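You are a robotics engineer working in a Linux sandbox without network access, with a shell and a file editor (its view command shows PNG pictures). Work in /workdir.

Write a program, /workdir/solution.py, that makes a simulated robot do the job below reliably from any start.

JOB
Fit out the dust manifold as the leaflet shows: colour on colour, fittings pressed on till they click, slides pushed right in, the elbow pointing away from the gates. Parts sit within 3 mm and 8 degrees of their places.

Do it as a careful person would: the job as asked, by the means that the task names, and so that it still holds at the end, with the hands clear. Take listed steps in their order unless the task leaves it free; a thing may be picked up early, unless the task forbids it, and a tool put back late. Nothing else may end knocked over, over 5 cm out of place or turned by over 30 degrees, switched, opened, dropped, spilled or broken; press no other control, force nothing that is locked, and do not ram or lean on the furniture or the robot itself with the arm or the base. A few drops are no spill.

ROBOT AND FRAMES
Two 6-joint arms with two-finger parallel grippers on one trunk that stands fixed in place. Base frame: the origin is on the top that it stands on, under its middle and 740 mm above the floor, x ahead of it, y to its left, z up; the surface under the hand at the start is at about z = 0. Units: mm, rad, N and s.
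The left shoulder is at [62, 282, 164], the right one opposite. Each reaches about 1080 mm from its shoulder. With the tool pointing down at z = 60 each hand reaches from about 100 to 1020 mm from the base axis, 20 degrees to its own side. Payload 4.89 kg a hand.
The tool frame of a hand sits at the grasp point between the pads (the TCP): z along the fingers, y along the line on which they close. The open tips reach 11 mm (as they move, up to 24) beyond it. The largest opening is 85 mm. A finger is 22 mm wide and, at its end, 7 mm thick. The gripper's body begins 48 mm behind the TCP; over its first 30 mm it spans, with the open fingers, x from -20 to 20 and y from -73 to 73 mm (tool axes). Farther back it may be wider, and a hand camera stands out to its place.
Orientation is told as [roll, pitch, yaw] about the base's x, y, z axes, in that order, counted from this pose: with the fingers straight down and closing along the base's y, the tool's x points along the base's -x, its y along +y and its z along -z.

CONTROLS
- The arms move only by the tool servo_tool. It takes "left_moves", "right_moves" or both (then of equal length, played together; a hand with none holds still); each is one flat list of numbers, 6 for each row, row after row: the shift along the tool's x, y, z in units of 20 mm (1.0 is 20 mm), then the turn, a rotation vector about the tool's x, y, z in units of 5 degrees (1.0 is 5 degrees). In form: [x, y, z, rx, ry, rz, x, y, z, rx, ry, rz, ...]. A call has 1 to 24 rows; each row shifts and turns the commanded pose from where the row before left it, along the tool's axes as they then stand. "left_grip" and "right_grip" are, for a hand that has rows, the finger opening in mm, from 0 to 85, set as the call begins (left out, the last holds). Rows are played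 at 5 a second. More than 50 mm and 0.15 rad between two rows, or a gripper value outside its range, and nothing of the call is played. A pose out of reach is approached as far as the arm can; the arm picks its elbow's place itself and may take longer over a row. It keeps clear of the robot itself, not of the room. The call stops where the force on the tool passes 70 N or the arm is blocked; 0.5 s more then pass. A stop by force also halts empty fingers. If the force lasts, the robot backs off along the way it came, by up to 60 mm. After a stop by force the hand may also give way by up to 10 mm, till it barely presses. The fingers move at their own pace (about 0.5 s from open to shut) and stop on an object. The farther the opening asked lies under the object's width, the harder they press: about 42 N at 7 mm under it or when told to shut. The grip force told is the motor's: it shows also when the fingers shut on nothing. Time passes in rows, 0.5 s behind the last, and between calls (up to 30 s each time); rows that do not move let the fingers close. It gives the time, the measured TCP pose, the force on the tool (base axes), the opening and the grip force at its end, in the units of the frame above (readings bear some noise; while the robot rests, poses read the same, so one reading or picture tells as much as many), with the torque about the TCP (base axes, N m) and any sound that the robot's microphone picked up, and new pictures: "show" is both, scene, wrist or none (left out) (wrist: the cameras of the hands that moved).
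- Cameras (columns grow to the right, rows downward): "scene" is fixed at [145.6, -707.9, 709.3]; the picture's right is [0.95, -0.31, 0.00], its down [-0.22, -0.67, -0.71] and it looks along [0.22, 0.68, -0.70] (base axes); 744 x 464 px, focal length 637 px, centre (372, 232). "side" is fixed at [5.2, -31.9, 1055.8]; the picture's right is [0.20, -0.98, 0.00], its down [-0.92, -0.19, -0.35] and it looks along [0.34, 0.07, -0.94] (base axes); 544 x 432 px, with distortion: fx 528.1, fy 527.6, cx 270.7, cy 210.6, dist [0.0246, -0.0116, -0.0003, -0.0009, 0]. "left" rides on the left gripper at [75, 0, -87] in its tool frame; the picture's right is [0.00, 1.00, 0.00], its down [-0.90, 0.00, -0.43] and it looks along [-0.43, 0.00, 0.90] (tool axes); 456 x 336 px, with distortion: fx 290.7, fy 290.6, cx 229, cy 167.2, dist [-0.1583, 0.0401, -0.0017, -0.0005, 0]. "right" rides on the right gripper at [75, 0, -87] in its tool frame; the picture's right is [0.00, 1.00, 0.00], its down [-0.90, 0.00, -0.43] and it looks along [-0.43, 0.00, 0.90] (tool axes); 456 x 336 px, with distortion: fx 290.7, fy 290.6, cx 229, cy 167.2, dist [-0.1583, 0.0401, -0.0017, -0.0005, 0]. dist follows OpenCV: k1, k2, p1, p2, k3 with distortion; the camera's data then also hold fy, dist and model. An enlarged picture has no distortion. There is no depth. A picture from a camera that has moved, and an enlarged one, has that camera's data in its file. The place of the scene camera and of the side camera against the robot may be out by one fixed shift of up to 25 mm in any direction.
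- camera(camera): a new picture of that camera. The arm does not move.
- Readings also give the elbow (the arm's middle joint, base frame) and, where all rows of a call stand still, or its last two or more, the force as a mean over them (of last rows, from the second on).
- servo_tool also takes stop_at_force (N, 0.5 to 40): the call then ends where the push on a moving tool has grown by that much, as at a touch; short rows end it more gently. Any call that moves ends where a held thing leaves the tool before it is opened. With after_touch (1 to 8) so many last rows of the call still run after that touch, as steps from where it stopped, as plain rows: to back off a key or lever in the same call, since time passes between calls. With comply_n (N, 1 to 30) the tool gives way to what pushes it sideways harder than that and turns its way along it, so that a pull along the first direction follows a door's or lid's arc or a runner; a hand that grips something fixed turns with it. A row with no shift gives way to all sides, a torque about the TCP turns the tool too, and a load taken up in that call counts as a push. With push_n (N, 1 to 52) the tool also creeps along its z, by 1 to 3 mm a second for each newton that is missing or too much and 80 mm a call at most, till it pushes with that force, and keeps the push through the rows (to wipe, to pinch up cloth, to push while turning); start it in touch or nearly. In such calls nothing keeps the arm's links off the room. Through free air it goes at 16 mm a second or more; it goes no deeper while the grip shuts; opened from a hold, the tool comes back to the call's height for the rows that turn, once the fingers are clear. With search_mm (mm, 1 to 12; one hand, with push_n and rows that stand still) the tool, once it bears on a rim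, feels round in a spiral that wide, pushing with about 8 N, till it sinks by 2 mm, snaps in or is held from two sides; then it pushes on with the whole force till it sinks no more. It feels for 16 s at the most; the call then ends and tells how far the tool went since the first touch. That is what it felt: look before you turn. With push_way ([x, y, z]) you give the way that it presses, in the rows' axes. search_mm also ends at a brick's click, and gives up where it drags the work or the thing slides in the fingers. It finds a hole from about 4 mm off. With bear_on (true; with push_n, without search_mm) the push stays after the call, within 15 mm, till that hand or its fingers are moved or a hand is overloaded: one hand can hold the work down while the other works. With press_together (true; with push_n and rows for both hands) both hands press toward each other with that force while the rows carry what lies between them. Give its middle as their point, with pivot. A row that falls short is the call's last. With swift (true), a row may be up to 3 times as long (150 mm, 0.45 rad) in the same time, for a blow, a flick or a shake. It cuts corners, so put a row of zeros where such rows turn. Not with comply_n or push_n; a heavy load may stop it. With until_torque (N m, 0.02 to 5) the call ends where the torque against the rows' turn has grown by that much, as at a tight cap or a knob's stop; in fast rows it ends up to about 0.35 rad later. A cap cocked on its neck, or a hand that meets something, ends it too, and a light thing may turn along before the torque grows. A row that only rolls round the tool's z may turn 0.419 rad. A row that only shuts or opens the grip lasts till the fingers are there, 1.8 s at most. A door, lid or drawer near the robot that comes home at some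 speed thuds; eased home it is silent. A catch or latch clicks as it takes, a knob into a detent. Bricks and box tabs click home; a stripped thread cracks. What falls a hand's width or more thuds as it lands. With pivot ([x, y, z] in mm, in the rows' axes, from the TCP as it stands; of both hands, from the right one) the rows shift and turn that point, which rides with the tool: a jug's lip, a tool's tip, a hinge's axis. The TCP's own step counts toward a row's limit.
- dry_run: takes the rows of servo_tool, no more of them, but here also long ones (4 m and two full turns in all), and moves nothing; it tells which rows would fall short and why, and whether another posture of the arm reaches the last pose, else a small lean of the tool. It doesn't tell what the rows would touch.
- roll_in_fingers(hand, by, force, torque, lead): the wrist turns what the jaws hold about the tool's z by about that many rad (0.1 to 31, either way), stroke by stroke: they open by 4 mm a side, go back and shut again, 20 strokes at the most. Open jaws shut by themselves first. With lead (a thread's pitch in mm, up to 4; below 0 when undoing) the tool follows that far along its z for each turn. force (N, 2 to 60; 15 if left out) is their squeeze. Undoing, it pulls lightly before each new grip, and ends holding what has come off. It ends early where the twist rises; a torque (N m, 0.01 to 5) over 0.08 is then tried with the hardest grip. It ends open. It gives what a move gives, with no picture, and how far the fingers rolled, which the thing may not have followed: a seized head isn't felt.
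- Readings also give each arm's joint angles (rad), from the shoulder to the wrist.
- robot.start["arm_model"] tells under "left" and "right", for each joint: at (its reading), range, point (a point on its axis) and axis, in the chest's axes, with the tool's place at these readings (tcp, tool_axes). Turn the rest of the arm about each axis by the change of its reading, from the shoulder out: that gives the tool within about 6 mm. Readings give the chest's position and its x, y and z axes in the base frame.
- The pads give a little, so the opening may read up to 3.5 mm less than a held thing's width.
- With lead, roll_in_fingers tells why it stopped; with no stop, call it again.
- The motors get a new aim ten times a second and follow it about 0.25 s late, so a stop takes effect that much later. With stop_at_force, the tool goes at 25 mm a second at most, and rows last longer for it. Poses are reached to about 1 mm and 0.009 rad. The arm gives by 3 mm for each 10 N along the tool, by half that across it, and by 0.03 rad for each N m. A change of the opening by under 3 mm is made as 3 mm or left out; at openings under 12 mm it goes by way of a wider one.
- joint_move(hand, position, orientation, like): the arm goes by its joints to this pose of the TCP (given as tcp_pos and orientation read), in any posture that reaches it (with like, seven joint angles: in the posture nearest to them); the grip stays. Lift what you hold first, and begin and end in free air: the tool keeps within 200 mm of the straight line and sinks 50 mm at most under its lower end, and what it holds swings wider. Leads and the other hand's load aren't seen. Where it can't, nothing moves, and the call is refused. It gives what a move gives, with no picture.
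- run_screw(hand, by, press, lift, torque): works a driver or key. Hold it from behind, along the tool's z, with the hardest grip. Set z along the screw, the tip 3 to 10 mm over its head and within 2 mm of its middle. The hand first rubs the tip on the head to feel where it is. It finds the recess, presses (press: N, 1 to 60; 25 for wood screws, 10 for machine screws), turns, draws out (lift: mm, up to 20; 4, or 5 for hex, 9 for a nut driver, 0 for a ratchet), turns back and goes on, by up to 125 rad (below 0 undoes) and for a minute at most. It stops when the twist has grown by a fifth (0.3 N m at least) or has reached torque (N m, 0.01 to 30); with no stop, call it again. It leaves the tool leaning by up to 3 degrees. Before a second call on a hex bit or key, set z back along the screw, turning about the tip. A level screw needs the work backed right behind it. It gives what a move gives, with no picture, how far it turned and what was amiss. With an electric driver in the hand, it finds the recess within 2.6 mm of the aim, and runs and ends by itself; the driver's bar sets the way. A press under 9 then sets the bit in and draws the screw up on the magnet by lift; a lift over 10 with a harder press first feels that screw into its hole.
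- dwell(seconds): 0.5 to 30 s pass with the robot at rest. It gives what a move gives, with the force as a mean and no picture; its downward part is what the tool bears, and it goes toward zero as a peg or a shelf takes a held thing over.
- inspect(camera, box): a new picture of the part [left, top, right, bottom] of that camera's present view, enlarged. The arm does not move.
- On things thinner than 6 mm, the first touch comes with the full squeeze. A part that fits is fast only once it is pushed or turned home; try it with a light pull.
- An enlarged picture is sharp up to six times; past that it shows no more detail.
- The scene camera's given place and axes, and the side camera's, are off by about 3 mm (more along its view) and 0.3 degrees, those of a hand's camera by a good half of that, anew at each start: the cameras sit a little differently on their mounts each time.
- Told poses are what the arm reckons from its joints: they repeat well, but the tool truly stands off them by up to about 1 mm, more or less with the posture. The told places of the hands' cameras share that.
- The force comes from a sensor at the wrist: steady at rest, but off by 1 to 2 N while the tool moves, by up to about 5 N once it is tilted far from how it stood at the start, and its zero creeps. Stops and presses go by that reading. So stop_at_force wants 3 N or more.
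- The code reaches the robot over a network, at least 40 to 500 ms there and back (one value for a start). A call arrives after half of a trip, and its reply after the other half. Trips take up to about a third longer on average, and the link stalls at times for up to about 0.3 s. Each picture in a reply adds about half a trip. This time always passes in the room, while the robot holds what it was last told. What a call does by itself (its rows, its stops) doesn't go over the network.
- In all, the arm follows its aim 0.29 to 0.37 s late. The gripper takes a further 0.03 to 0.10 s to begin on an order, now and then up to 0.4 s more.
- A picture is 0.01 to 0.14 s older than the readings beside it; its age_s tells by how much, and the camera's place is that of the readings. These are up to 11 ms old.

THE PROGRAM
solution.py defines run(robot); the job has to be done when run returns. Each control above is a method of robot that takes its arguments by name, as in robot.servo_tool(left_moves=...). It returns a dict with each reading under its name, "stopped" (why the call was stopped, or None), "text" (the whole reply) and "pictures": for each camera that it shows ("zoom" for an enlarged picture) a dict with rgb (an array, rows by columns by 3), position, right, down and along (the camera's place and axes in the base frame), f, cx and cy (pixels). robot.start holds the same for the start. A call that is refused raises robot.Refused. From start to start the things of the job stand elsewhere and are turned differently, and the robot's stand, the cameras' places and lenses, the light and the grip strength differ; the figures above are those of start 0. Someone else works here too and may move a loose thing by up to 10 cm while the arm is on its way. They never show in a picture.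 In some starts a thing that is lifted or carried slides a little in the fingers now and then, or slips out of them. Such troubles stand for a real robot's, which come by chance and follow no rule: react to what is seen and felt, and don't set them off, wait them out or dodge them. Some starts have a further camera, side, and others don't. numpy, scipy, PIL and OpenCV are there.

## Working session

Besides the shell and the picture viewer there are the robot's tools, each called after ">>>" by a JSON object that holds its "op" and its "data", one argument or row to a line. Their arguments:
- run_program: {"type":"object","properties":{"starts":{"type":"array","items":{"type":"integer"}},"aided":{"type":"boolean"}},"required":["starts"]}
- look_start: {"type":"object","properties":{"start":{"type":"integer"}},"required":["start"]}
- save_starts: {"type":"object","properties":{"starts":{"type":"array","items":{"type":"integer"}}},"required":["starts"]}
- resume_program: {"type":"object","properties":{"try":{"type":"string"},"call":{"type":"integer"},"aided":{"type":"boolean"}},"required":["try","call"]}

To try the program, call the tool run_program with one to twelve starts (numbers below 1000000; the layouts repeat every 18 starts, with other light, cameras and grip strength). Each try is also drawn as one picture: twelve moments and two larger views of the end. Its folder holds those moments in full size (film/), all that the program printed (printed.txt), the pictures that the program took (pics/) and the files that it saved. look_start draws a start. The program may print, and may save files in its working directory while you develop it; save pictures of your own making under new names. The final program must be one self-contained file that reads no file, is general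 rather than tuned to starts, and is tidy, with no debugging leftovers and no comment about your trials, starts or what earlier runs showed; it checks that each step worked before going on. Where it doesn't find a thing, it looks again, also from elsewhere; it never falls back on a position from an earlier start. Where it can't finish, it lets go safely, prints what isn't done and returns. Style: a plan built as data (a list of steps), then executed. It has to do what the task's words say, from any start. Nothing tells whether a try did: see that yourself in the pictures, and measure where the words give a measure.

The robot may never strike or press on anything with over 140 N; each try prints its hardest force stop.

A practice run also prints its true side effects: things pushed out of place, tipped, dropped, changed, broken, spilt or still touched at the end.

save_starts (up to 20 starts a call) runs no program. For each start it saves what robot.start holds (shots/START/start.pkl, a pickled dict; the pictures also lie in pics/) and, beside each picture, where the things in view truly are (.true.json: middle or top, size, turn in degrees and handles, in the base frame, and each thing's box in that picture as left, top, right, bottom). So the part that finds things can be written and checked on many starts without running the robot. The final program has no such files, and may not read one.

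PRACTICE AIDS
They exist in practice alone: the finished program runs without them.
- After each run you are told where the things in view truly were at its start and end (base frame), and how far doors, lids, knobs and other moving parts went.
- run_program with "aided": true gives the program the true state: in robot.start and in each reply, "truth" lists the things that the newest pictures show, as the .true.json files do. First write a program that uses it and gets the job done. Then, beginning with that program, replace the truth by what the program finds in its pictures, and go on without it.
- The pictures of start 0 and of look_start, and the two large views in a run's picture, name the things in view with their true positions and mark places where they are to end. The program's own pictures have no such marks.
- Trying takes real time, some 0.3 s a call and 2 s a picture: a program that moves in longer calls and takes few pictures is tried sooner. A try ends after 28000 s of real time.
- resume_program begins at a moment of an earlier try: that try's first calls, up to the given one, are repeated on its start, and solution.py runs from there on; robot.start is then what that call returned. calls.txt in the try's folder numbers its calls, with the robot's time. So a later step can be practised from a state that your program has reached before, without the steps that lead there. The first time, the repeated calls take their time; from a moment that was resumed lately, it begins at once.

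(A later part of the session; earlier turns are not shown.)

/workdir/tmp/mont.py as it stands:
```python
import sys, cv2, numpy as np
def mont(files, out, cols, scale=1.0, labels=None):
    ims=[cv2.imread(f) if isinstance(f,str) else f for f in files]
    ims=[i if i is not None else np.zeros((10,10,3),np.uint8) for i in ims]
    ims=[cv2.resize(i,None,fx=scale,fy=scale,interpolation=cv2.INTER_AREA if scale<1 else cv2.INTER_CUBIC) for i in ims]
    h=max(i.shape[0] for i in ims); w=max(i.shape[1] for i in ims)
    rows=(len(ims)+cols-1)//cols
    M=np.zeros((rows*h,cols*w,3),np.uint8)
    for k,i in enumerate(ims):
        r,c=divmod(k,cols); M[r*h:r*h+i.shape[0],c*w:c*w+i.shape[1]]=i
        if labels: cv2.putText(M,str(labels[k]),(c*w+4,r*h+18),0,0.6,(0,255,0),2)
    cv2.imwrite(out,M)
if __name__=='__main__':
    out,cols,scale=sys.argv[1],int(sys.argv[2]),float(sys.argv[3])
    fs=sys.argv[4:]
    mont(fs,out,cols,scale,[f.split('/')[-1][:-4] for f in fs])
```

```bash
cd /workdir && cat src/85_fit.py src/90_job.py dev/log.py dev/vt.py
```

```text
# ======================================================================================
# Fitting a part
# ======================================================================================

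@dataclass
class Step:
    """Fit a part of this kind and colour to a host. It goes in along way, over the last depth mm."""
    name: str
    kind: Kind
    colour: str
    host: str
    seat: np.ndarray   # the part's pose in the host's frame
    way: np.ndarray    # in the part's frame
    depth: float

    def takes(self, thing):
        return thing.kind is self.kind and thing.colour == self.colour


LIFT = 88   # over its seat, a part is clear of all that is fitted already
SIGHT_LINES = {False: [(-33, 0, 192)], True: [(-40, 80, 192), (-40, -80, 192)]}   # past a short or a long load


def fitting_way(step, goal, grip):
    """Tool poses: over the place, just before it, at it, and drawn back from it."""
    final, before = goal @ grip.pose, -(step.depth + 5) * goal[:3, :3] @ step.way
    return [shift(*before[:2], LIFT) @ final, shift(before) @ final, final] + approach(final)[:2]


def fitting_options(world, hand, step, grip, least):
    """The ways in which the hand can fit a part that it holds so. Each begins with a view of the place."""
    seat, ways = world.things[step.host].pose @ step.seat, []
    if not can_push(grip):
        return []
    for goal in seat @ step.kind.turns[::3] if step.kind.round else [seat]:
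        way = fitting_way(step, goal, grip)
        eye = (way[0] @ hand.camera)[:3, 3]
        for line in np.array(SIGHT_LINES[step.kind in (SLIDE, ELBOW)]) @ way[0][:3, :3].T:
            ways.append([shift(seat[:3, 3] - eye - line * (seat[2, 3] - eye[2]) / line[2]) @ way[0]] + way)
    return hand.options(ways, grip.opening, least=least)


def measure_host(world, hand, host):
    """Find the base anew, and on it the gate that is to take a part."""
    base = world.things["base"]
    score, T = refit(hand.look(base), base, LEVEL)
    if score < SURE:
        base.lose()
        world.relocate(base, None)
        raise Trouble("the base is not where it was")
    world.relocate(base, T)
    if host is not base:
        score, T = refit(hand.look(host, host.middle, 50), host, ON_TABLE)
        if score < SURE:
            raise Trouble(f"cannot make out the {host.name}")
        host.seat = inverse(base.pose) @ T
        world.relocate(host, T)


def carry_to_place(world, hand, step, option):
    """Bring the load to just before its place. Gives the tool pose at which it will be home."""
    part, host = hand.load, world.things[step.host]
    hand.begin(option)
    measure_host(world, hand, host)
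    measure_load(hand)
    goal = step.kind.aligned(host.pose @ step.seat, part.pose)
    above, before, final, *_ = way = fitting_way(step, goal, hand.grip)
    if not (can_push(hand.grip) and hand.options([way], hand.grip.opening, rests=[hand.other.joints], least=-2)):
        raise Trouble(f"the {part.name} has moved in the fingers")
    hand.follow(hand.line(above, 30))
    hand.follow(hand.line(before, 20))
    hand.follow([before])
    return final


def press_on(world, hand, final):
    """Set the load on the spigot below it, and press till it clicks or begins to slide in the fingers."""
    start = hand.pose

    def height():
        return hand.pose[2, 3] - final[2, 3]

    hand.push(-Z, 8, rows=11)
    if height() > 5:
        hand.push(-Z, 10, search_mm=4)
    if height() > 5:
        hand.play(hand.line(start, 8))
        raise Trouble(f"the {hand.load.name} does not go on its spigot")
    for force in (16, 22, 28, 34):
        if "snap" not in world.heard and height() > -3:
            hand.push(-Z, force)
    hand.push(-Z, 2, rows=4)


def slide_in(hand, final):
    """Feel the blade into its slot and ease it home. The base is light, so no push may be hard."""
    start, axes = hand.pose, (final @ inverse(hand.grip.pose))[:3, :3]
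    for side, up in ((0, 0), (0, 1.3), (0, -1.3), (1.4, 0), (-1.4, 0)):
        aside = shift(axes @ (side, 0, up))
        if side or up:
            hand.play(hand.line(aside @ start, 5))
        if not hand.play(hand.line(aside @ shift(axes @ (13 * Y)) @ start, 2), stop_at_force=3.5)["stopped"]:
            break
    else:
        hand.play(hand.line(start, 5))
        raise Trouble(f"the {hand.load.name} does not enter its slot")
    remaining = axes[:, 1] @ (final - hand.pose)[:3, 3]
    hand.play(hand.line(shift(axes[:, 1] * (remaining - 4)) @ hand.pose, 4), comply_n=2.5, stop_at_force=6)
    hand.push(axes[:, 1], 4.5, rows=8)
    hand.push(axes[:, 1], 1, rows=2)


def offset_from_seat(hand, part):
    """How far a fitted part is seen to stand out of its seat, along the way that it went in."""
    picture = hand.look(part, part.middle, 62)
    score, T = refit(picture, part)
    print(part.name, "heard", hand.world.heard, "score", round(score, 2), (inverse(part.pose) @ T)[:3, 3].round(1), np.round(apart(part.pose, T), 1))


def mount(world, hand, step, option):
    """Carry the load to its place and fit it."""
    part, host = hand.load, world.things[step.host]
    final = carry_to_place(world, hand, step, option)
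    world.heard = ""
    if step.kind is SLIDE:
        slide_in(hand, final)
    else:
        press_on(world, hand, final)
    part.host, part.seat = host, inverse(host.pose) @ final @ inverse(hand.grip.pose)
    hand.let_go()
    world.relocate(host, host.pose)
    offset_from_seat(hand, part)


# ======================================================================================
# The job
# ======================================================================================

def all_things():
    things = [Thing("base", BASE, "any"), Thing("leaflet", LEAFLET, "any")]
    things += [Thing(f"{colour} gate", GATE, colour) for colour in COLOURS]
    things += [Thing(f"{colour} cuff", CUFF, colour) for colour in COLOURS]
    things += [Thing(f"slide {k}", SLIDE, "grey") for k in (1, 2, 3)]
    things += [Thing(f"cap {k}", CAP, "grey") for k in (1, 2)]
    return things + [Thing("elbow", ELBOW, "grey", tumbled=True)]


def make_plan(colours):
    """The leaflet's steps, for the colours of the front spigots from left to right."""
    left, middle, right = (shift(x, BACK_ROW, BASE_TOP) for x in SPIGOT_X)
    plan = [Step("left cap", CAP, "grey", "base", left, -Z, 12),
            Step("right cap", CAP, "grey", "base", right, -Z, 12),
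            Step("elbow", ELBOW, "grey", "base", middle, -Z, 12)]
    plan += [Step(f"{colour} gate", GATE, colour, "base", shift(x, FRONT_ROW, BASE_TOP), -Z, 12)
             for colour, x in zip(colours, SPIGOT_X)]
    plan += [Step(f"slide in the {colour} gate", SLIDE, "grey", f"{colour} gate", shift(0, -29.5, 16.5), Y, 50)
             for colour in colours]
    plan += [Step(f"{colour} cuff", CUFF, colour, f"{colour} gate", shift(0, 0, 27), -Z, 12) for colour in colours]
    return plan


def draw_back(world):
    """Bring both hands under the shelf's height, then back from the wall."""
    for hand in world.hands:
        x, _, z = hand.pose[:3, 3]
        low = shift(0, 0, min(0, 288 - z)) @ hand.pose
        for goal in (low, shift(min(0, 400 - x), 0, 0) @ low):
            if apart(hand.pose, goal)[0] > 2:
                hand.follow(hand.line(goal))


def attempt(world, step):
    find_missing(world)
    hand = next((hand for hand in world.hands if hand.load), None) or fetch(world, step)
    measure_load(hand)
    options = fitting_options(world, hand, step, hand.grip, least=0)
    if not options:
        hand = hand_over(world, hand, step)
        measure_load(hand)
        options = fitting_options(world, hand, step, hand.grip, least=-2)
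    if not options:
        raise Trouble(f"the {hand.load.name} cannot be fitted as it is held")
    mount(world, hand, step, options[0])


def recover(world):
    """After trouble: note what has been dropped, and lift the hands clear."""
    world.call("dwell", seconds=1.5)
    for hand in world.hands:
        if hand.has_dropped:
            hand.load.lose()
            hand.load = None
        if hand.pose[2, 3] < 170:
            hand.play(hand.line(shift(0, 0, 60) @ hand.pose, 12), stop_at_force=15)


def carry_out(world, step):
    """Do one step, trying again when something goes wrong."""
    for tries in range(1, 6):
        try:
            return attempt(world, step)
        except Trouble as trouble:
            print(f"{step.name}: {trouble}")
            recover(world)
    raise Trouble(f"gave up on the {step.name}")


def run(robot):
    world = World(robot, all_things())
    draw_back(world)
    find_leaflet(world)
    find_missing(world)
    for step in make_plan(world.spigot_colours):
        carry_out(world, step)
    for hand in world.hands:
        hand.travel(hand.rests[0])


# ---------------- dev logging wrapper ----------------
import sys, traceback, time, re, pickle
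_run = run
class Spy:
    def __init__(s, robot):
        s.robot, s.start, s.Refused, s.n, s.pics, s.truth = robot, robot.start, robot.Refused, 0, 0, {}
    def __getattr__(s, name):
        def call(**k):
            s.n += 1
            try: r = getattr(s.robot, name)(**k)
            except s.Refused as e:
                print(f"   #{s.n} {name} REFUSED {e}"); raise
            if 'truth' in r: s.last_truth = r['truth']
            if name in ('camera', 'inspect'):
                s.pics += 1; print(f"   #{s.n} pic{s.pics} {name} {k}"); return r
            h = 'left' if 'left_moves' in k or k.get('hand') == 'left' else 'right'
            a = {x: (len(v) // 6 if 'moves' in x else np.round(v, 2).tolist()) for x, v in k.items()}
            notes = [l[:230] for l in r['text'].split('\n') if not re.match(r'(t|left_\w+|right_\w+|left_joint angles|right_joint angles|chest \w+):', l) and 'joints allow' not in l and 'mean force' not in l and l.strip()]
            print(f"   #{s.n} t{r['t']} {a} -> {r[h+'_tcp_pos']} {r[h+'_orientation']} F{r[h+'_wrist_force']} gap {r[h+'_finger_gap']} {notes or ''}".replace("'", ""))
            return r
        return call
def desc(T): return f"{T[:3,3].round(1)} yaw {heading(T[:3,0]):.1f} tilt {tilt_of(T):.1f}"
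def traced(f, show):
    def g(*a, **k):
        t = time.process_time(); r = f(*a, **k); m = show(r, *a, **k)
        if m: print(f" > {f.__name__}: {m} ({time.process_time()-t:.1f}s)")
        return r
    return g
refit = traced(refit, lambda r, p, t, *a, **k: f"{t.name} {r[0]:.2f} {desc(r[1])} moved {(r[1]-t.pose)[:3,3].round(1)} {apart(r[1],t.pose)[1]:.1f}deg")
recognise = traced(recognise, lambda r, p, t, *a: f"{t.name} {r[0]:.2f} {desc(r[1]) if r[1] is not None else ''}")
choose_grasp = traced(choose_grasp, lambda r, *a: f"{r[1].name} {r[0].hand.side} pitch {r[2].pitch:.0f} w {r[2].width} cost {r[0].cost:.0f} {desc(r[2].pose)}")
plan_meeting = traced(plan_meeting, lambda r, *a: f"{desc(r[0])} pitch {r[1].pitch:.0f}" if r else 'none')
_co = carry_out
def carry_out(world, step, *a):
    print("== STEP", step.name); sys.stdout.flush()
    pickle.dump({n: (t.pose, t.host and t.host.name, t.seat, t.front_known) for n, t in world.things.items()} | {'colours': world.spigot_colours}, open(f'state_{world.robot.n}.pkl', 'wb'))
    return _co(world, step, *a)
def run(robot):
    out = sys.stdout; sys.stdout = open('log.txt', 'w', buffering=1)
    try: _run(Spy(robot))
    except Exception: traceback.print_exc(file=sys.stdout)
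    sys.stdout.flush()
    lines = [l for l in open('log.txt') if not l.startswith((' ', '=='))]
    print(''.join(l[:100] for l in lines if ': ' in l and ' heard ' not in l)[-400:], file=out)
import json,glob,sys,os,pickle,time
exec(''.join(open(f).read() for f in sorted(glob.glob('/workdir/src/*.py'))))
def load(f):
    f=f.replace('.png','').replace('.json','')
    c=json.load(open(f+'.json')); c['rgb']=cv2.imread(f+'.png')[...,::-1]
    return Picture(c)
def dataset():
    out={}
    for f in sorted(glob.glob('/workdir/runs/00[89]_*/data.pkl')):
        out[int(f.split('start')[1].split('/')[0])]=pickle.load(open(f,'rb'))
    return dict(sorted(out.items()))
def pic(e):
    p=Picture(e['shot']); p.mark_robot(*e['body']); return p
def draw(pic,items,s=2,col=(0,255,0)):
    im=cv2.resize(np.clip(pic.rgb[...,::-1],0,255).astype(np.uint8),None,fx=s,fy=s,interpolation=cv2.INTER_CUBIC)
    for shape,T in items:
        l,t=pic.outline(shape,T)
        for u in pic.project(apply(T,l))[0]:
            u=((u+.5)*s-.5); cv2.circle(im,(int(u[0]*16),int(u[1]*16)),int(12*min(s,1.5)),col,-1,cv2.LINE_AA,4)
    return im
sys.path.insert(0,'/workdir/tmp')
from mont import mont
def desc(T): return f"at {T[:3,3].round(1)} yaw {heading(T[:3,0]):.1f} tilt {angle_between(T[:3,2],Z):.1f}"
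def rect(pic,T,xr,yr,s=4,grid=10):
    xs=np.arange(xr[0],xr[1],1/s)+.5/s; ys=np.arange(yr[1],yr[0],-1/s)-.5/s
    G=np.stack([*np.meshgrid(xs,ys),np.zeros((len(ys),len(xs)))],-1)
    im=np.ascontiguousarray(np.clip(sample(pic.rgb,pic.project(apply(T,G))[0]),0,255)[...,::-1].astype(np.uint8))
    for x in range(int(np.ceil(xr[0]/grid))*grid,xr[1],grid):
        for y in range(int(np.ceil(yr[0]/grid))*grid,yr[1],grid):
            cv2.circle(im,(int((x-xr[0])*s),int((yr[1]-y)*s)),2 if x==0 or y==0 else 1,(0,255,0),-1)
    return im
import re
def logged(run):
    """yield (picture file, line index, lines) for each picture of a logged run"""
    files=[f for f in sorted(glob.glob(f'/workdir/runs/{run}/pics/*.png'),key=lambda f:int(os.path.basename(f).split('_')[0])) if '/000_' not in f]
    L=open(f'/workdir/runs/{run}/log.txt').read().split('\n'); out=[]
    for i,l in enumerate(L):
        m=re.search(r' pic(\d+) ',l)
        if m: out.append((files[int(m[1])-1],i,L))
    return out
def parse(l):
    m=re.search(r': (.*?) (-?\d\.\d\d) \[(.*?)\] yaw (\S+) tilt (\S+)',l)
    return m[1],float(m[2]),shift(*map(float,m[3].split()))@turn(Z,float(m[4]))
```

```bash
cd /workdir && ls runs | tail -20; ls runs/015_start1; for s in 1 10; do echo "--- $s"; grep -v "^ \|^==" runs/015_start$s/log.txt; done; cat runs/015_start1/printed.txt | head -40
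```

```text
009_start15
009_start16
009_start3
009_start4
009_start6
009_start7
010_start1
011_start1
011_start10
012_start11
012_start15
012_start7
013_start1
013_start10
014_start1
014_start10
015_start1
015_start10
015_start15
015_start4
calls.txt
film
film.png
log.txt
pics
printed.txt
solution.py
state_101.pkl
state_124.pkl
state_149.pkl
state_169.pkl
state_193.pkl
state_294.pkl
state_30.pkl
state_315.pkl
state_338.pkl
state_359.pkl
state_50.pkl
state_69.pkl
--- 1
cap 2 heard heard: snap score 0.69 [-0.4 -1.3 -1.1] [1.8 1.1]
cap 1 heard heard: snap score 0.7 [-0.3 -0.  -0.6] [0.7 0.6]
elbow heard heard: snap score 0.62 [-0.1  0.   0.9] [0.9 0.7]
red gate heard heard: snap score 0.82 [0.2 0.  0.4] [0.5 0.2]
yellow gate heard heard: snap score 0.82 [0.1 0.1 0.3] [0.3 0.2]
blue gate heard heard: snap score 0.73 [-0.1  0.   0.2] [0.2 0.2]
slide 1 heard  score 0.49 [-0.8 -0.5  3.8] [3.9 5.6]
slide in the yellow gate: the slide 3 does not enter its slot
slide in the yellow gate: the slide 3 does not enter its slot
slide in the yellow gate: the slide 3 does not enter its slot
slide in the yellow gate: the slide 3 does not enter its slot
slide 3 heard  score 0.79 [-0.1 -0.5 -1.4] [1.5 1.1]
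slide 2 heard  score 0.59 [-6.8  1.1  3.1] [7.6 1.9]
red cuff heard heard: snap score 0.61 [ 0.3 -0.6 -1.5] [1.6 2.1]
yellow cuff heard heard: snap score 0.52 [-0.7 -1.5 -6.7] [6.9 5.1]
blue cuff heard heard: snap score 0.64 [ 0.  -0.  -0.6] [0.6 1.6]
--- 10
cap 2 heard heard: snap score 0.88 [-0.1 -0.2  3.6] [3.6 1.8]
cap 1 heard heard: snap score 0.77 [-0.2 -0.7 -0.5] [0.9 1. ]
elbow heard heard: snap score 0.69 [-0.   0.3  1.6] [1.6 0.7]
red gate heard heard: snap score 0.84 [ 0.1 -0.   0.5] [0.5 0.2]
yellow gate heard heard: snap score 0.73 [0.1 0.1 0.2] [0.2 0.2]
blue gate heard heard: snap score 0.85 [0.3 0.1 0.1] [0.3 0.1]
slide 1 heard  score 0.8 [ 2.2 -0.6 -1. ] [2.4 5.2]
slide 3 heard  score 0.79 [ 0.7  0.2 -2.4] [2.5 1.7]
slide 2 heard  score 0.81 [-0.7 -0.1 -0.3] [0.8 0.4]
red cuff heard heard: snap score 0.71 [-0.   0.2 -0.6] [0.7 0.3]
yellow cuff heard heard: snap score 0.65 [-0.5  1.1 -0.9] [1.5 0.2]
blue cuff heard heard: snap score 0.55 [-0.3  0.8 -1.7] [1.9 1.5]
slide in the yellow gate: the slide 3 does not enter its slot
slide in the yellow gate: the slide 3 does not enter its slot
slide in the yellow gate: the slide 3 does not enter its slot
slide in the yellow gate: the slide 3 does not enter its slot
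```

View /workdir/start0/pics/000_scene.png

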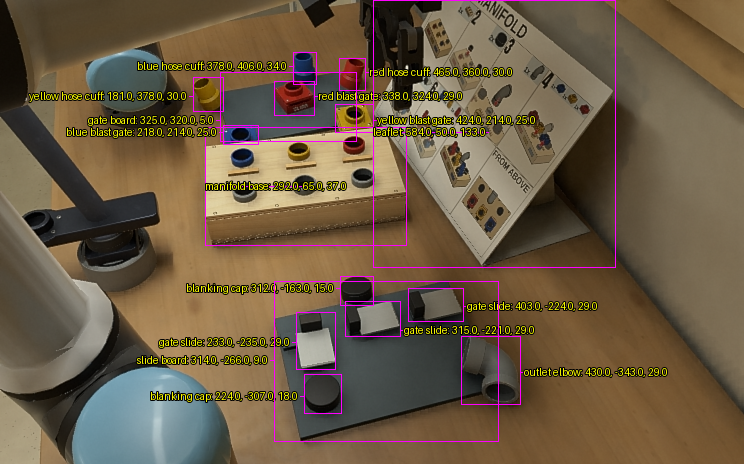

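```bash
cd /workdir && awk '/== STEP slide in the red/,/== STEP red cuff/' runs/015_start1/log.txt | cut -c1-260 | head -90
```

```text
== STEP slide in the red gate
 > choose_grasp: slide 1 left pitch 15 w 28 cost 2030 [ -0.  -16.4  31.1] yaw 90.0 tilt 165.0 (0.2s)
   #170 t298.0 {right_moves: 7} -> [127.3, -808.7, 261.5] [0.0, 0.0, -1.74] F[0.2, -0.1, 0.5] gap 57.1 
   #171 t299.3 {left_moves: 1, left_grip: 41.0} -> [206.5, -108.8, 156.3] [-0.002, -0.262, 0.066] F[0.6, -0.4, 0.2] gap 41.6 
   #172 t305.1 {left_moves: 24} -> [137.9, -227.8, 116.1] [0.035, 0.258, -3.129] F[1.3, -0.2, 0.1] gap 41.6 
   #173 t306.3 {left_moves: 1} -> [133.7, -232.6, 113.9] [0.003, 0.26, 3.018] F[0.9, 0.5, 0.5] gap 41.6 
   #174 pic58 inspect {'camera': 'left', 'box': [106, 21, 351, 201]}
 > recognise: slide 1 0.91 [ 166.1 -236.4   19.6] yaw -97.3 tilt 0.5 (0.2s)
 > refit: slide 1 0.91 [ 166.1 -236.4   19.6] yaw -97.3 tilt 0.5 moved [-0.3  0.2 -0.6] 0.6deg (0.0s)
 > choose_grasp: slide 1 left pitch 15 w 28 cost 731 [ -0.  -16.4  31.1] yaw 90.0 tilt 165.0 (0.1s)
   #175 t308.4 {left_moves: 2, left_grip: 41.0} -> [140.3, -233.2, 89.7] [-0.003, 0.251, 3.014] F[0.5, -0.1, 0.2] gap 41.6 
   #176 t310.9 {left_moves: 5, stop_at_force: 7} -> [150.3, -234.1, 50.8] [0.003, 0.252, 3.018] F[0.4, -0.2, 0.9] gap 41.6 
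   #177 t312.8 {left_moves: 1, left_grip: 0.0} -> [150.3, -234.1, 51.3] [0.003, 0.252, 3.018] F[0.0, -0.2, 1.7] gap 27.9 
   #178 t314.6 {left_moves: 4} -> [150.4, -233.8, 120.9] [0.003, 0.25, 3.018] F[0.7, -0.7, -0.3] gap 27.9 
   #179 pic59 inspect {'camera': 'left', 'box': [75, 36, 384, 263]}
 > refit: slide 1 0.88 [ 166.3 -236.    88.6] yaw -97.3 tilt 0.6 moved [ 0.1 -0.2 -0.5] 1.2deg (0.0s)
   #180 t317.1 {left_moves: 6} -> [131.8, -24.3, 200.0] [0.011, 0.244, -3.075] F[0.4, -0.9, -0.1] gap 27.9 
   #181 pic60 camera {'camera': 'left'}
 > refit: base 0.84 [259.6 -15.9   2.3] yaw -86.3 tilt 0.0 moved [2.6 0.1 0.7] 0.1deg (0.0s)
   #182 pic61 inspect {'camera': 'left', 'box': [11, 0, 202, 141]}
 > refit: red gate 0.75 [218.2  71.8  64.3] yaw -86.6 tilt 0.0 moved [0.4 0.2 0. ] 0.3deg (0.0s)
   #183 pic62 inspect {'camera': 'left', 'box': [76, 36, 384, 263]}
 > refit: slide 1 0.88 [147.9 -23.7 168.2] yaw -86.4 tilt 0.1 moved [0.3 0.1 0.6] 0.2deg (0.0s)
   #184 t320.2 {left_moves: 4} -> [118.0, 65.9, 200.9] [0.009, 0.244, -3.075] F[0.6, -0.6, 0.0] gap 27.9 
   #185 t322.1 {left_moves: 5} -> [117.5, 65.5, 112.7] [0.009, 0.244, -3.075] F[0.3, -0.4, -0.2] gap 27.9 
   #186 t323.2 {left_moves: 1} -> [117.5, 65.5, 112.9] [0.009, 0.244, -3.075] F[0.6, -0.3, -0.2] gap 27.9 
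   #187 t325.7 {left_moves: 7, stop_at_force: 3.5} -> [130.7, 66.7, 113.2] [0.009, 0.244, -3.075] F[0.2, -0.4, 0.3] gap 27.9 
   #188 t328.6 {left_moves: 10, comply_n: 2.5, stop_at_force: 6} -> [168.7, 69.0, 113.4] [0.011, 0.244, -3.075] F[0.1, 0.0, -0.4] gap 27.9 
   #189 t331.1 {left_moves: 8, push_n: 3.92, push_way: [0.97, 0.0, 0.24]} -> [172.8, 69.6, 113.2] [0.016, 0.237, -3.081] F[-4.4, -2.0, -2.3] gap 27.9 
   #190 t332.4 {left_moves: 2, push_n: 1.0, push_way: [0.97, -0.0, 0.23]} -> [172.6, 69.6, 113.1] [0.016, 0.242, -3.081] F[-0.9, -0.5, -0.4] gap 27.9 
   #191 t333.7 {left_moves: 1, left_grip: 40.9} -> [172.6, 69.6, 113.0] [0.016, 0.242, -3.081] F[0.2, -0.5, 0.3] gap 40.7 
   #192 t335.4 {left_moves: 4} -> [157.0, 70.0, 176.2] [0.016, 0.242, -3.081] F[0.6, 0.1, 0.2] gap 40.7 
   #193 pic63 inspect {'camera': 'left', 'box': [96, 12, 363, 209]}
 > refit: slide 1 0.49 [188.3  70.8  84.6] yaw -86.8 tilt 5.6 moved [-0.5  0.8  3.8] 5.6deg (0.2s)
slide 1 heard  score 0.49 [-0.8 -0.5  3.8] [3.9 5.6]
== STEP slide in the yellow gate
 > choose_grasp: slide 3 left pitch 15 w 28 cost 1260 [ -0.  -16.4  31.1] yaw 90.0 tilt 165.0 (0.1s)
   #194 t338.8 {left_moves: 8} -> [221.5, -243.5, 114.0] [-0.002, 0.263, 3.026] F[0.4, -0.3, 0.6] gap 40.7 
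   #195 pic64 inspect {'camera': 'left', 'box': [107, 22, 352, 202]}
 > recognise: slide 3 0.89 [ 253.4 -247.3   19.6] yaw -97.3 tilt 0.3 (0.2s)
 > refit: slide 3 0.89 [ 253.3 -247.3   19.7] yaw -97.3 tilt 0.3 moved [-0.5 -0.1 -0.5] 0.6deg (0.0s)
 > choose_grasp: slide 3 left pitch 15 w 28 cost 739 [ -0.  -16.4  31.1] yaw 90.0 tilt 165.0 (0.1s)
   #196 t340.9 {left_moves: 2, left_grip: 41.0} -> [227.3, -244.1, 90.1] [0.01, 0.264, 3.012] F[0.2, -0.5, 0.5] gap 40.7 
   #197 t343.4 {left_moves: 5, stop_at_force: 7} -> [236.7, -244.9, 50.5] [0.0, 0.255, 3.011] F[0.1, 0.0, 0.7] gap 40.7 
   #198 t344.7 {left_moves: 1, left_grip: 0.0} -> [236.6, -245.0, 50.6] [0.002, 0.255, 3.011] F[-0.1, -0.1, 1.0] gap 27.9 
   #199 t346.4 {left_moves: 4} -> [236.8, -244.9, 120.4] [0.0, 0.255, 3.011] F[0.6, -0.2, -0.4] gap 27.9 
   #200 pic65 inspect {'camera': 'left', 'box': [74, 33, 384, 262]}
 > refit: slide 3 0.84 [ 253.9 -247.    89.4] yaw -97.7 tilt 0.4 moved [ 0.3  0.  -0. ] 0.8deg (0.0s)
   #201 t348.7 {left_moves: 5} -> [139.5, -115.7, 199.5] [-0.002, 0.25, -3.068] F[0.6, -0.3, -0.5] gap 27.9 
   #202 pic66 camera {'camera': 'left'}
 > refit: base 0.83 [259.9 -16.4  -1.3] yaw -86.3 tilt 0.0 moved [ 0.2 -0.5 -3.6] 0.1deg (0.0s)
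   #203 pic67 inspect {'camera': 'left', 'box': [17, 0, 204, 138]}
 > refit: yellow gate 0.54 [224.8 -16.4  60.7] yaw -86.8 tilt 0.0 moved [0.8 2.3 0. ] 0.5deg (0.2s)
   #204 pic68 inspect {'camera': 'left', 'box': [74, 33, 385, 262]}
 > refit: slide 3 0.86 [ 156.7 -114.1  168.4] yaw -86.0 tilt 0.4 moved [ 0.3  0.2 -0. ] 0.2deg (0.0s)
   #205 t352.2 {left_moves: 4} -> [122.5, -22.5, 196.3] [0.007, 0.248, -3.075] F[0.6, 0.0, 0.0] gap 27.9 
   #206 t354.1 {left_moves: 5} -> [123.2, -22.0, 108.4] [0.009, 0.255, -3.084] F[0.7, -0.3, -0.4] gap 27.9 
   #207 t355.2 {left_moves: 1} -> [123.2, -22.1, 108.5] [0.0, 0.257, -3.086] F[0.5, -0.6, -0.3] gap 27.9 
   #208 t356.8 {left_moves: 7, stop_at_force: 3.5} -> [125.5, -22.2, 108.3] [0.0, 0.255, -3.086] F[-0.4, -0.1, 0.0] gap 27.9 ["stopped in row 4 (left hand): the force on the tool changed by as much as was asked; the commanded pose now lies on the rows line, as
   #209 t357.9 {left_moves: 1} -> [123.6, -22.1, 109.8] [0.0, 0.257, -3.087] F[0.7, -0.5, -0.2] gap 27.9 
   #210 t359.5 {left_moves: 7, stop_at_force: 3.5} -> [125.4, -21.5, 109.7] [0.0, 0.255, -3.086] F[-0.3, -0.5, 0.2] gap 27.9 ["stopped in row 4 (left hand): the force on the tool changed by as much as was asked; the commanded pose now lies on the rows line, as
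   #211 t360.6 {left_moves: 1} -> [123.3, -22.6, 107.5] [0.0, 0.257, -3.087] F[0.3, -0.1, 0.5] gap 27.9 
   #212 t362.1 {left_moves: 7, stop_at_force: 3.5} -> [125.5, -22.6, 107.2] [0.0, 0.257, -3.086] F[-1.1, -0.2, -0.3] gap 27.9 ["stopped in row 4 (left hand): the force on the tool changed by as much as was asked; the commanded pose now lies on the rows line, a
   #213 t363.2 {left_moves: 1} -> [123.4, -23.2, 107.9] [0.0, 0.257, -3.087] F[0.0, 0.1, -0.4] gap 27.9 
   #214 t364.7 {left_moves: 7, stop_at_force: 3.5} -> [125.7, -23.3, 109.0] [0.0, 0.255, -3.086] F[-0.7, -0.7, -0.7] gap 27.9 ["stopped in row 4 (left hand): the force on the tool changed by as much as was asked; the commanded pose now lies on the rows line, a
   #215 t365.9 {left_moves: 1} -> [123.0, -20.5, 107.5] [0.0, 0.256, -3.081] F[0.7, -0.3, -0.2] gap 27.9 
   #216 t367.5 {left_moves: 7, stop_at_force: 3.5} -> [126.3, -20.4, 108.8] [0.002, 0.26, -3.077] F[0.4, -0.1, -0.7] gap 27.9 ["stopped in row 4 (left hand): the force on the tool changed by as much as was asked; the commanded pose now lies on the rows line, a
   #217 t368.6 {left_moves: 1} -> [122.6, -21.9, 107.6] [0.002, 0.258, -3.087] F[0.3, -0.3, -0.4] gap 27.9 
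slide in the yellow gate: the slide 3 does not enter its slot
   #218 t370.9 {seconds: 1.5} -> [127.9, -808.5, 261.3] [-0.003, -0.002, -1.738] F[0.2, 0.5, 0.1] gap 57.1 
   #219 t374.2 {left_moves: 5, stop_at_force: 15} -> [122.4, -21.2, 167.5] [0.002, 0.258, -3.086] F[0.4, -0.2, -0.8] gap 27.9 
   #220 pic69 inspect {'camera': 'left', 'box': [73, 32, 385, 261]}
 > refit: slide 3 0.88 [140.  -20.2 136.5] yaw -86.9 tilt 0.1 moved [ 0.1 -0.2 -0. ] 0.3deg (0.0s)
   #221 t376.3 {left_moves: 3} -> [138.5, -113.6, 196.8] [0.002, 0.258, -3.086] F[0.7, 0.2, -0.3] gap 27.9 
   #222 pic70 camera {'camera': 'left'}
 > refit: base 0.81 [260.1 -16.1  -0.3] yaw -86.4 tilt 0.0 moved [0.2 0.3 1. ] 0.1deg (0.1s)
   #223 pic71 inspect {'camera': 'left', 'box': [11, 0, 200, 140]}
 > refit: yellow gate 0.61 [225.2 -16.7  61.7] yaw -87.0 tilt 0.0 moved [ 0.2 -0.7  0. ] 0.1deg (0.2s)
   #224 pic72 inspect {'camera': 'left', 'box': [74, 32, 385, 261]}
 > refit: slide 3 0.87 [ 155.2 -112.   165.4] yaw -86.9 tilt 0.2 moved [-0.9  0.7 -0.5] 0.2deg (0.0s)
   #225 t379.7 {left_moves: 4} -> [123.9, -22.2, 196.9] [0.004, 0.26, -3.086] F[0.3, -0.4, -0.1] gap 27.9 
   #226 t381.7 {left_moves: 5} -> [123.4, -23.1, 109.8] [0.002, 0.26, -3.086] F[0.5, 0.2, -0.2] gap 27.9 
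   #227 t382.8 {left_moves: 1} -> [124.3, -22.0, 109.8] [0.012, 0.257, -3.084] F[0.0, 0.4, 0.4] gap 27.9 
   #228 t384.2 {left_moves: 7, stop_at_force: 3.5} -> [126.3, -22.1, 109.6] [0.011, 0.257, -3.084] F[-0.1, 0.0, 0.1] gap 27.9 ["stopped in row 3 (left hand): the force on the tool changed by as much as was asked; the commanded pose now lies on the rows line, a
   #229 t385.4 {left_moves: 1} -> [124.2, -22.0, 111.5] [0.01, 0.258, -3.084] F[0.4, -0.3, -0.6] gap 27.9 
   #230 t386.9 {left_moves: 7, stop_at_force: 3.5} -> [127.4, -22.2, 111.5] [0.01, 0.258, -3.084] F[0.0, -0.1, 0.5] gap 27.9 ["stopped in row 4 (left hand): the force on the tool changed by as much as was asked; the commanded pose now lies on the rows line, as
   #231 t388.0 {left_moves: 1} -> [124.2, -21.8, 108.0] [0.01, 0.257, -3.084] F[0.7, 0.4, 0.5] gap 27.9 
   #232 t389.5 {left_moves: 7, stop_at_force: 3.5} -> [126.2, -21.8, 108.0] [0.012, 0.251, -3.082] F[-1.2, -0.1, 0.0] gap 27.9 ["stopped in row 4 (left hand): the force on the tool changed by as much as was asked; the commanded pose now lies on the rows line, 
   #233 t390.6 {left_moves: 1} -> [123.8, -23.1, 109.8] [0.014, 0.262, -3.093] F[0.2, -0.8, -0.6] gap 27.9 
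   #234 t392.1 {left_moves: 7, stop_at_force: 3.5} -> [126.2, -23.3, 109.9] [0.014, 0.26, -3.091] F[-0.3, -0.2, -0.9] gap 27.9 ["stopped in row 4 (left hand): the force on the tool changed by as much as was asked; the commanded pose now lies on the rows line, 
```

View /workdir/runs/015_start1/film.png

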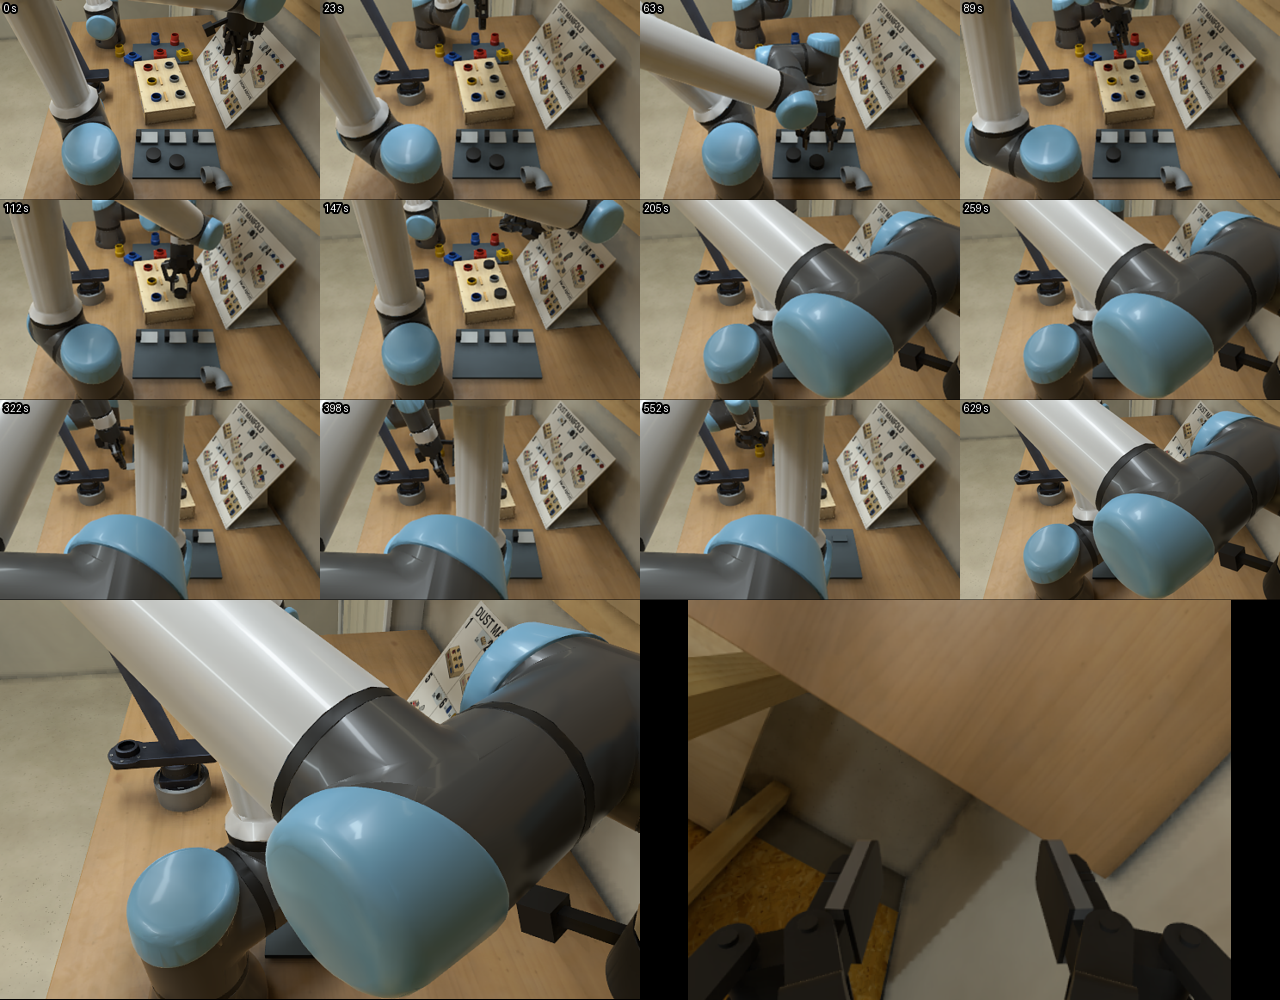

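```bash
cd /workdir && awk '/== STEP elbow/,0' runs/015_start4/log.txt | cut -c1-230 | grep -v "recognise.* 0\.[0-3]" | head -85
```

```text
== STEP elbow
 > plan_meeting: [340.   0. 260.] yaw -120.9 tilt 49.0 pitch 0 (0.2s)
 > choose_grasp: elbow right pitch 104 w 44 cost 1433 [14.1 44.3 43.2] yaw 109.4 tilt 75.9 (0.8s)
   #70 t112.1 {right_moves: 9} -> [460.8, -339.3, 103.6] [0.007, -0.265, -1.618] F[-0.8, -0.1, -0.6] gap 56.9 
   #71 pic32 inspect {'camera': 'right', 'box': [125, 99, 373, 281]}
 > recognise: elbow 0.63 [ 507.2 -398.4   37.8] yaw -160.5 tilt 105.0 (0.5s)
 > refit: elbow 0.63 [ 507.2 -398.3   37.9] yaw -160.5 tilt 105.0 moved [1.4 3.1 4.4] 1.3deg (0.5s)
 > plan_meeting: [340.   0. 260.] yaw -120.9 tilt 49.0 pitch 0 (0.2s)
 > choose_grasp: elbow right pitch 104 w 44 cost 966 [14.1 44.3 43.2] yaw 109.4 tilt 75.9 (0.7s)
   #72 t115.1 {right_moves: 2, right_grip: 57.0} -> [463.6, -343.5, 84.1] [0.005, -0.245, -1.61] F[-1.1, 0.5, 0.2] gap 56.9 
   #73 t117.6 {right_moves: 5, stop_at_force: 7} -> [463.1, -353.1, 44.5] [0.005, -0.246, -1.6] F[-1.0, 0.0, 0.9] gap 56.9 
   #74 t119.4 {right_moves: 1, right_grip: 0.0} -> [463.2, -353.1, 44.9] [0.002, -0.246, -1.601] F[-1.3, -0.1, 0.2] gap 37.9 
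   #75 t121.4 {right_moves: 4} -> [462.7, -353.1, 114.3] [0.0, -0.246, -1.601] F[-0.9, -0.2, 0.5] gap 0.0 [stopped in row 4 (right hand): the held thing left the tool; the commanded pose is now the measured one]
elbow: the elbow slipped out of the fingers
   #76 t123.5 {seconds: 1.5} -> [462.8, -353.2, 114.3] [0.0, -0.246, -1.601] F[-0.5, 0.0, -0.1] gap 0.0 
   #77 t126.6 {right_moves: 6, stop_at_force: 15} -> [462.6, -353.2, 174.4] [0.002, -0.246, -1.601] F[-1.4, 0.1, -0.5] gap 0.0 
   #78 t128.8 {right_moves: 6} -> [459.4, -411.3, 295.7] [0.002, 0.262, -2.089] F[0.3, -0.4, -0.3] gap 0.0 
   #79 pic33 camera {'camera': 'right'}
   #80 pic34 inspect {'camera': 'right', 'box': [115, 60, 251, 160]}
 > recognise: cap 2 0.41 [ 454.2 -337.8   -5.7] yaw -1.2 tilt 3.8 (0.1s)
 > recognise: elbow 0.66 [ 460.6 -342.    60.5] yaw -126.3 tilt 154.4 (0.6s)
 > plan_meeting: [340.   0. 260.] yaw -61.5 tilt 61.7 pitch 15 (0.2s)
 > choose_grasp: elbow right pitch 150 w 44 cost 1095 [ 3.9  6.7 -4.4] yaw 60.0 tilt 30.0 (0.8s)
   #81 t134.4 {right_moves: 1, right_grip: 57.0} -> [459.5, -411.3, 296.2] [0.0, 0.26, -2.096] F[0.3, -0.4, 0.0] gap 57.6 
   #82 t138.2 {right_moves: 15} -> [450.3, -338.3, 132.0] [-0.03, -0.075, -0.141] F[0.0, 0.0, 0.3] gap 57.6 
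   #83 pic35 inspect {'camera': 'right', 'box': [106, 25, 369, 219]}
 > recognise: elbow 0.71 [ 459.4 -340.6   60.2] yaw -125.6 tilt 154.1 (0.5s)
 > refit: elbow 0.70 [ 459.3 -340.5   60.3] yaw -125.6 tilt 154.1 moved [-1.3  1.5 -0.1] 1.0deg (0.0s)
 > plan_meeting: [340.   0. 260.] yaw -61.5 tilt 61.7 pitch 15 (0.2s)
 > choose_grasp: elbow right pitch 150 w 44 cost 465 [ 3.9  6.7 -4.4] yaw 60.0 tilt 30.0 (0.8s)
   #84 t140.9 {right_moves: 2, right_grip: 57.0} -> [451.9, -338.2, 108.1] [-0.021, -0.071, -0.145] F[-0.8, -0.2, 0.5] gap 57.6 
   #85 t143.2 {right_moves: 5, stop_at_force: 7} -> [454.8, -340.0, 67.6] [-0.017, -0.079, -0.136] F[-0.7, 0.0, 0.5] gap 57.6 
   #86 t145.0 {right_moves: 1, right_grip: 0.0} -> [454.9, -340.0, 67.9] [-0.016, -0.079, -0.136] F[-0.2, 0.1, 0.8] gap 43.6 
   #87 t146.6 {right_moves: 4} -> [455.2, -339.8, 137.3] [-0.016, -0.077, -0.136] F[0.1, -0.2, -1.2] gap 43.6 
   #88 pic36 inspect {'camera': 'right', 'box': [75, 37, 408, 283]}
 > refit: elbow 0.66 [ 459.8 -340.1  129.4] yaw -125.3 tilt 153.9 moved [ 0.2  0.5 -0.2] 0.4deg (0.1s)
 > plan_meeting: [340.   0. 260.] yaw -61.5 tilt 61.7 pitch 15 (0.2s)
   #89 t152.9 {right_moves: 24} -> [347.3, -7.3, 258.8] [-1.956, 0.321, -2.96] F[2.1, -5.5, 1.6] gap 43.6 
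   #90 pic37 inspect {'camera': 'right', 'box': [75, 37, 409, 282]}
 > refit: elbow 0.69 [ 3.403e+02 -2.000e-01  2.591e+02] yaw -61.7 tilt 61.4 moved [-1.1  0.3 -0.9] 0.8deg (0.1s)
   #91 t154.3 {left_moves: 1, left_grip: 57.0} -> [381.0, 646.1, 261.6] [0.001, -0.005, 0.963] F[-0.3, -0.3, -0.5] gap 57.1 
   #92 t157.9 {left_moves: 14} -> [346.9, 73.1, 319.7] [-0.656, 0.602, 0.558] F[-0.5, 0.4, 0.5] gap 57.1 
   #93 pic38 inspect {'camera': 'left', 'box': [78, 88, 363, 298]}
 > refit: elbow 0.71 [340.   -3.1 259.7] yaw -60.6 tilt 62.8 moved [-0.1 -2.7  0.5] 2.0deg (0.0s)
   #94 t159.3 {left_moves: 2, left_grip: 57.0} -> [348.2, 52.6, 303.2] [-0.677, 0.634, 0.527] F[-0.6, 0.2, 1.0] gap 57.1 
   #95 t161.7 {left_moves: 5, stop_at_force: 7} -> [343.5, 21.8, 278.2] [-0.675, 0.634, 0.529] F[-0.7, -0.8, 1.4] gap 57.1 
   #96 t163.5 {left_moves: 1, left_grip: 0.0} -> [343.5, 22.1, 278.7] [-0.674, 0.633, 0.531] F[-1.9, 1.4, 3.2] gap 43.9 
   #97 t164.6 {right_moves: 1, right_grip: 56.6} -> [347.2, -7.5, 258.7] [-1.96, 0.321, -2.962] F[1.6, -5.1, 1.5] gap 56.4 
   #98 t166.2 {right_moves: 4} -> [365.4, -64.7, 236.2] [-1.96, 0.321, -2.964] F[1.9, -5.2, 2.0] gap 56.4 
   #99 pic39 inspect {'camera': 'left', 'box': [34, 65, 402, 336]}
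 > refit: elbow 0.67 [340.3  -4.1 258.6] yaw -56.7 tilt 64.0 moved [ 0.5 -0.9 -0.7] 2.4deg (0.2s)
   #100 t172.0 {right_moves: 23} -> [382.3, -646.6, 261.5] [0.002, 0.002, -0.958] F[0.4, -0.4, -0.3] gap 56.4 
   #101 t175.6 {left_moves: 14} -> [437.4, 8.9, 181.5] [0.03, -0.264, 1.852] F[-0.1, -0.3, 0.2] gap 43.9 
   #102 pic40 camera {'camera': 'left'}
 > refit: base 0.67 [341.7 -65.3  -2.5] yaw -11.6 tilt 0.0 moved [-0.6 -2.2 -1.9] 0.2deg (0.1s)
   #103 pic41 inspect {'camera': 'left', 'box': [38, 67, 402, 336]}
 > refit: elbow 0.79 [434.3  15.4 149.5] yaw -12.3 tilt 0.6 moved [-0.4 -0.5 -0. ] 0.9deg (0.0s)
   #104 t177.5 {left_moves: 3} -> [354.2, -24.4, 179.2] [0.026, -0.253, 1.862] F[0.3, 0.3, -0.6] gap 43.9 
   #105 t179.1 {left_moves: 4} -> [354.2, -24.2, 108.5] [0.028, -0.256, 1.862] F[0.3, -1.0, 0.0] gap 43.9 
   #106 t180.0 {left_moves: 1} -> [354.2, -24.2, 108.5] [0.028, -0.257, 1.869] F[0.6, -0.3, -0.1] gap 43.9 
   #107 t183.0 {left_moves: 11, push_n: 7.9, push_way: [0.25, -0.03, 0.97]} -> [354.6, -24.6, 93.5] [0.028, -0.257, 1.869] F[-0.6, 1.3, 6.8] gap 43.9 
   #108 t184.7 {left_moves: 5, push_n: 15.9, push_way: [0.25, -0.03, 0.97]} -> [354.6, -24.7, 92.8] [0.026, -0.26, 1.871] F[-0.4, 4.0, 16.2] gap 43.9 
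   #109 t186.5 {left_moves: 5, push_n: 21.9, push_way: [0.26, -0.03, 0.97]} -> [354.3, -24.1, 92.1] [0.024, -0.262, 1.873] F[-0.9, 6.9, 20.9] gap 43.6 [heard: snap]
   #110 t188.0 {left_moves: 4, push_n: 1.9, push_way: [0.26, -0.02, 0.97]} -> [354.3, -24.1, 92.2] [0.024, -0.26, 1.873] F[3.5, 1.0, 3.7] gap 43.6 
   #111 t189.2 {left_moves: 1, left_grip: 56.9} -> [353.4, -24.3, 90.8] [0.033, -0.251, 1.871] F[0.4, 0.0, 0.2] gap 57.6 
   #112 t190.7 {left_moves: 4} -> [360.9, -39.2, 154.0] [0.033, -0.251, 1.871] F[0.5, 0.3, -0.6] gap 57.6 
   #113 pic42 inspect {'camera': 'left', 'box': [85, 92, 361, 295]}
 > refit: elbow 0.71 [351.8 -18.1  60.8] yaw -12.6 tilt 0.5 moved [0.4 0.2 1.3] 1.1deg (0.0s)
elbow heard heard: snap score 0.71 [0.3 0.2 1.3] [1.4 1.1]
== STEP red gate
   #114 t193.3 {left_moves: 6} -> [443.8, 105.2, 159.9] [-0.002, -0.524, 2.44] F[0.7, -0.6, -0.4] gap 57.6 
   #115 pic43 inspect {'camera': 'left', 'box': [139, 63, 321, 196]}
 > recognise: red gate 0.80 [378.1 163.4   3.8] yaw 11.1 tilt 10.5 (0.4s)
 > refit: red gate 0.82 [378.2 163.4   3.8] yaw 11.1 tilt 10.5 moved [-0.1 -1.5 -1.1] 0.1deg (0.0s)
 > choose_grasp: red gate left pitch 0 w 56 cost 1053 [ 0.   0.  28.2] yaw -90.0 tilt 180.0 (0.1s)
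   #116 t195.3 {left_moves: 1, left_grip: 69.0} -> [443.4, 104.8, 159.8] [-0.006, -0.524, 2.438] F[0.7, -0.7, -0.1] gap 69.6 
   #117 t197.3 {left_moves: 6} -> [377.8, 147.0, 95.5] [-0.038, -0.176, 1.773] F[0.7, 0.4, 0.4] gap 69.6 
   #118 pic44 inspect {'camera': 'left', 'box': [98, 65, 363, 261]}
 > recognise: red gate 0.79 [378.8 163.6   4.2] yaw 11.3 tilt 10.4 (0.4s)
 > refit: red gate 0.83 [378.8 163.5   4.2] yaw 11.4 tilt 10.4 moved [0.7 0.2 0.4] 0.3deg (0.0s)
 > choose_grasp: red gate left pitch 0 w 56 cost 616 [ 0.   0.  28.2] yaw -90.0 tilt 180.0 (0.1s)
   #119 t199.2 {left_moves: 2, left_grip: 69.0} -> [378.6, 151.0, 71.2] [-0.037, -0.178, 1.777] F[0.5, -0.1, 0.3] gap 69.6 
   #120 t201.5 {left_moves: 4, stop_at_force: 7} -> [378.4, 157.9, 32.3] [-0.035, -0.178, 1.775] F[-1.2, -0.6, 0.2] gap 69.6 
   #121 t203.3 {left_moves: 1, left_grip: 0.0} -> [378.5, 157.8, 32.7] [-0.037, -0.183, 1.777] F[-1.5, -0.4, 3.0] gap 55.9 
   #122 t204.9 {left_moves: 4} -> [379.0, 158.2, 102.6] [-0.035, -0.183, 1.776] F[-0.2, 0.0, -0.6] gap 55.9 
```

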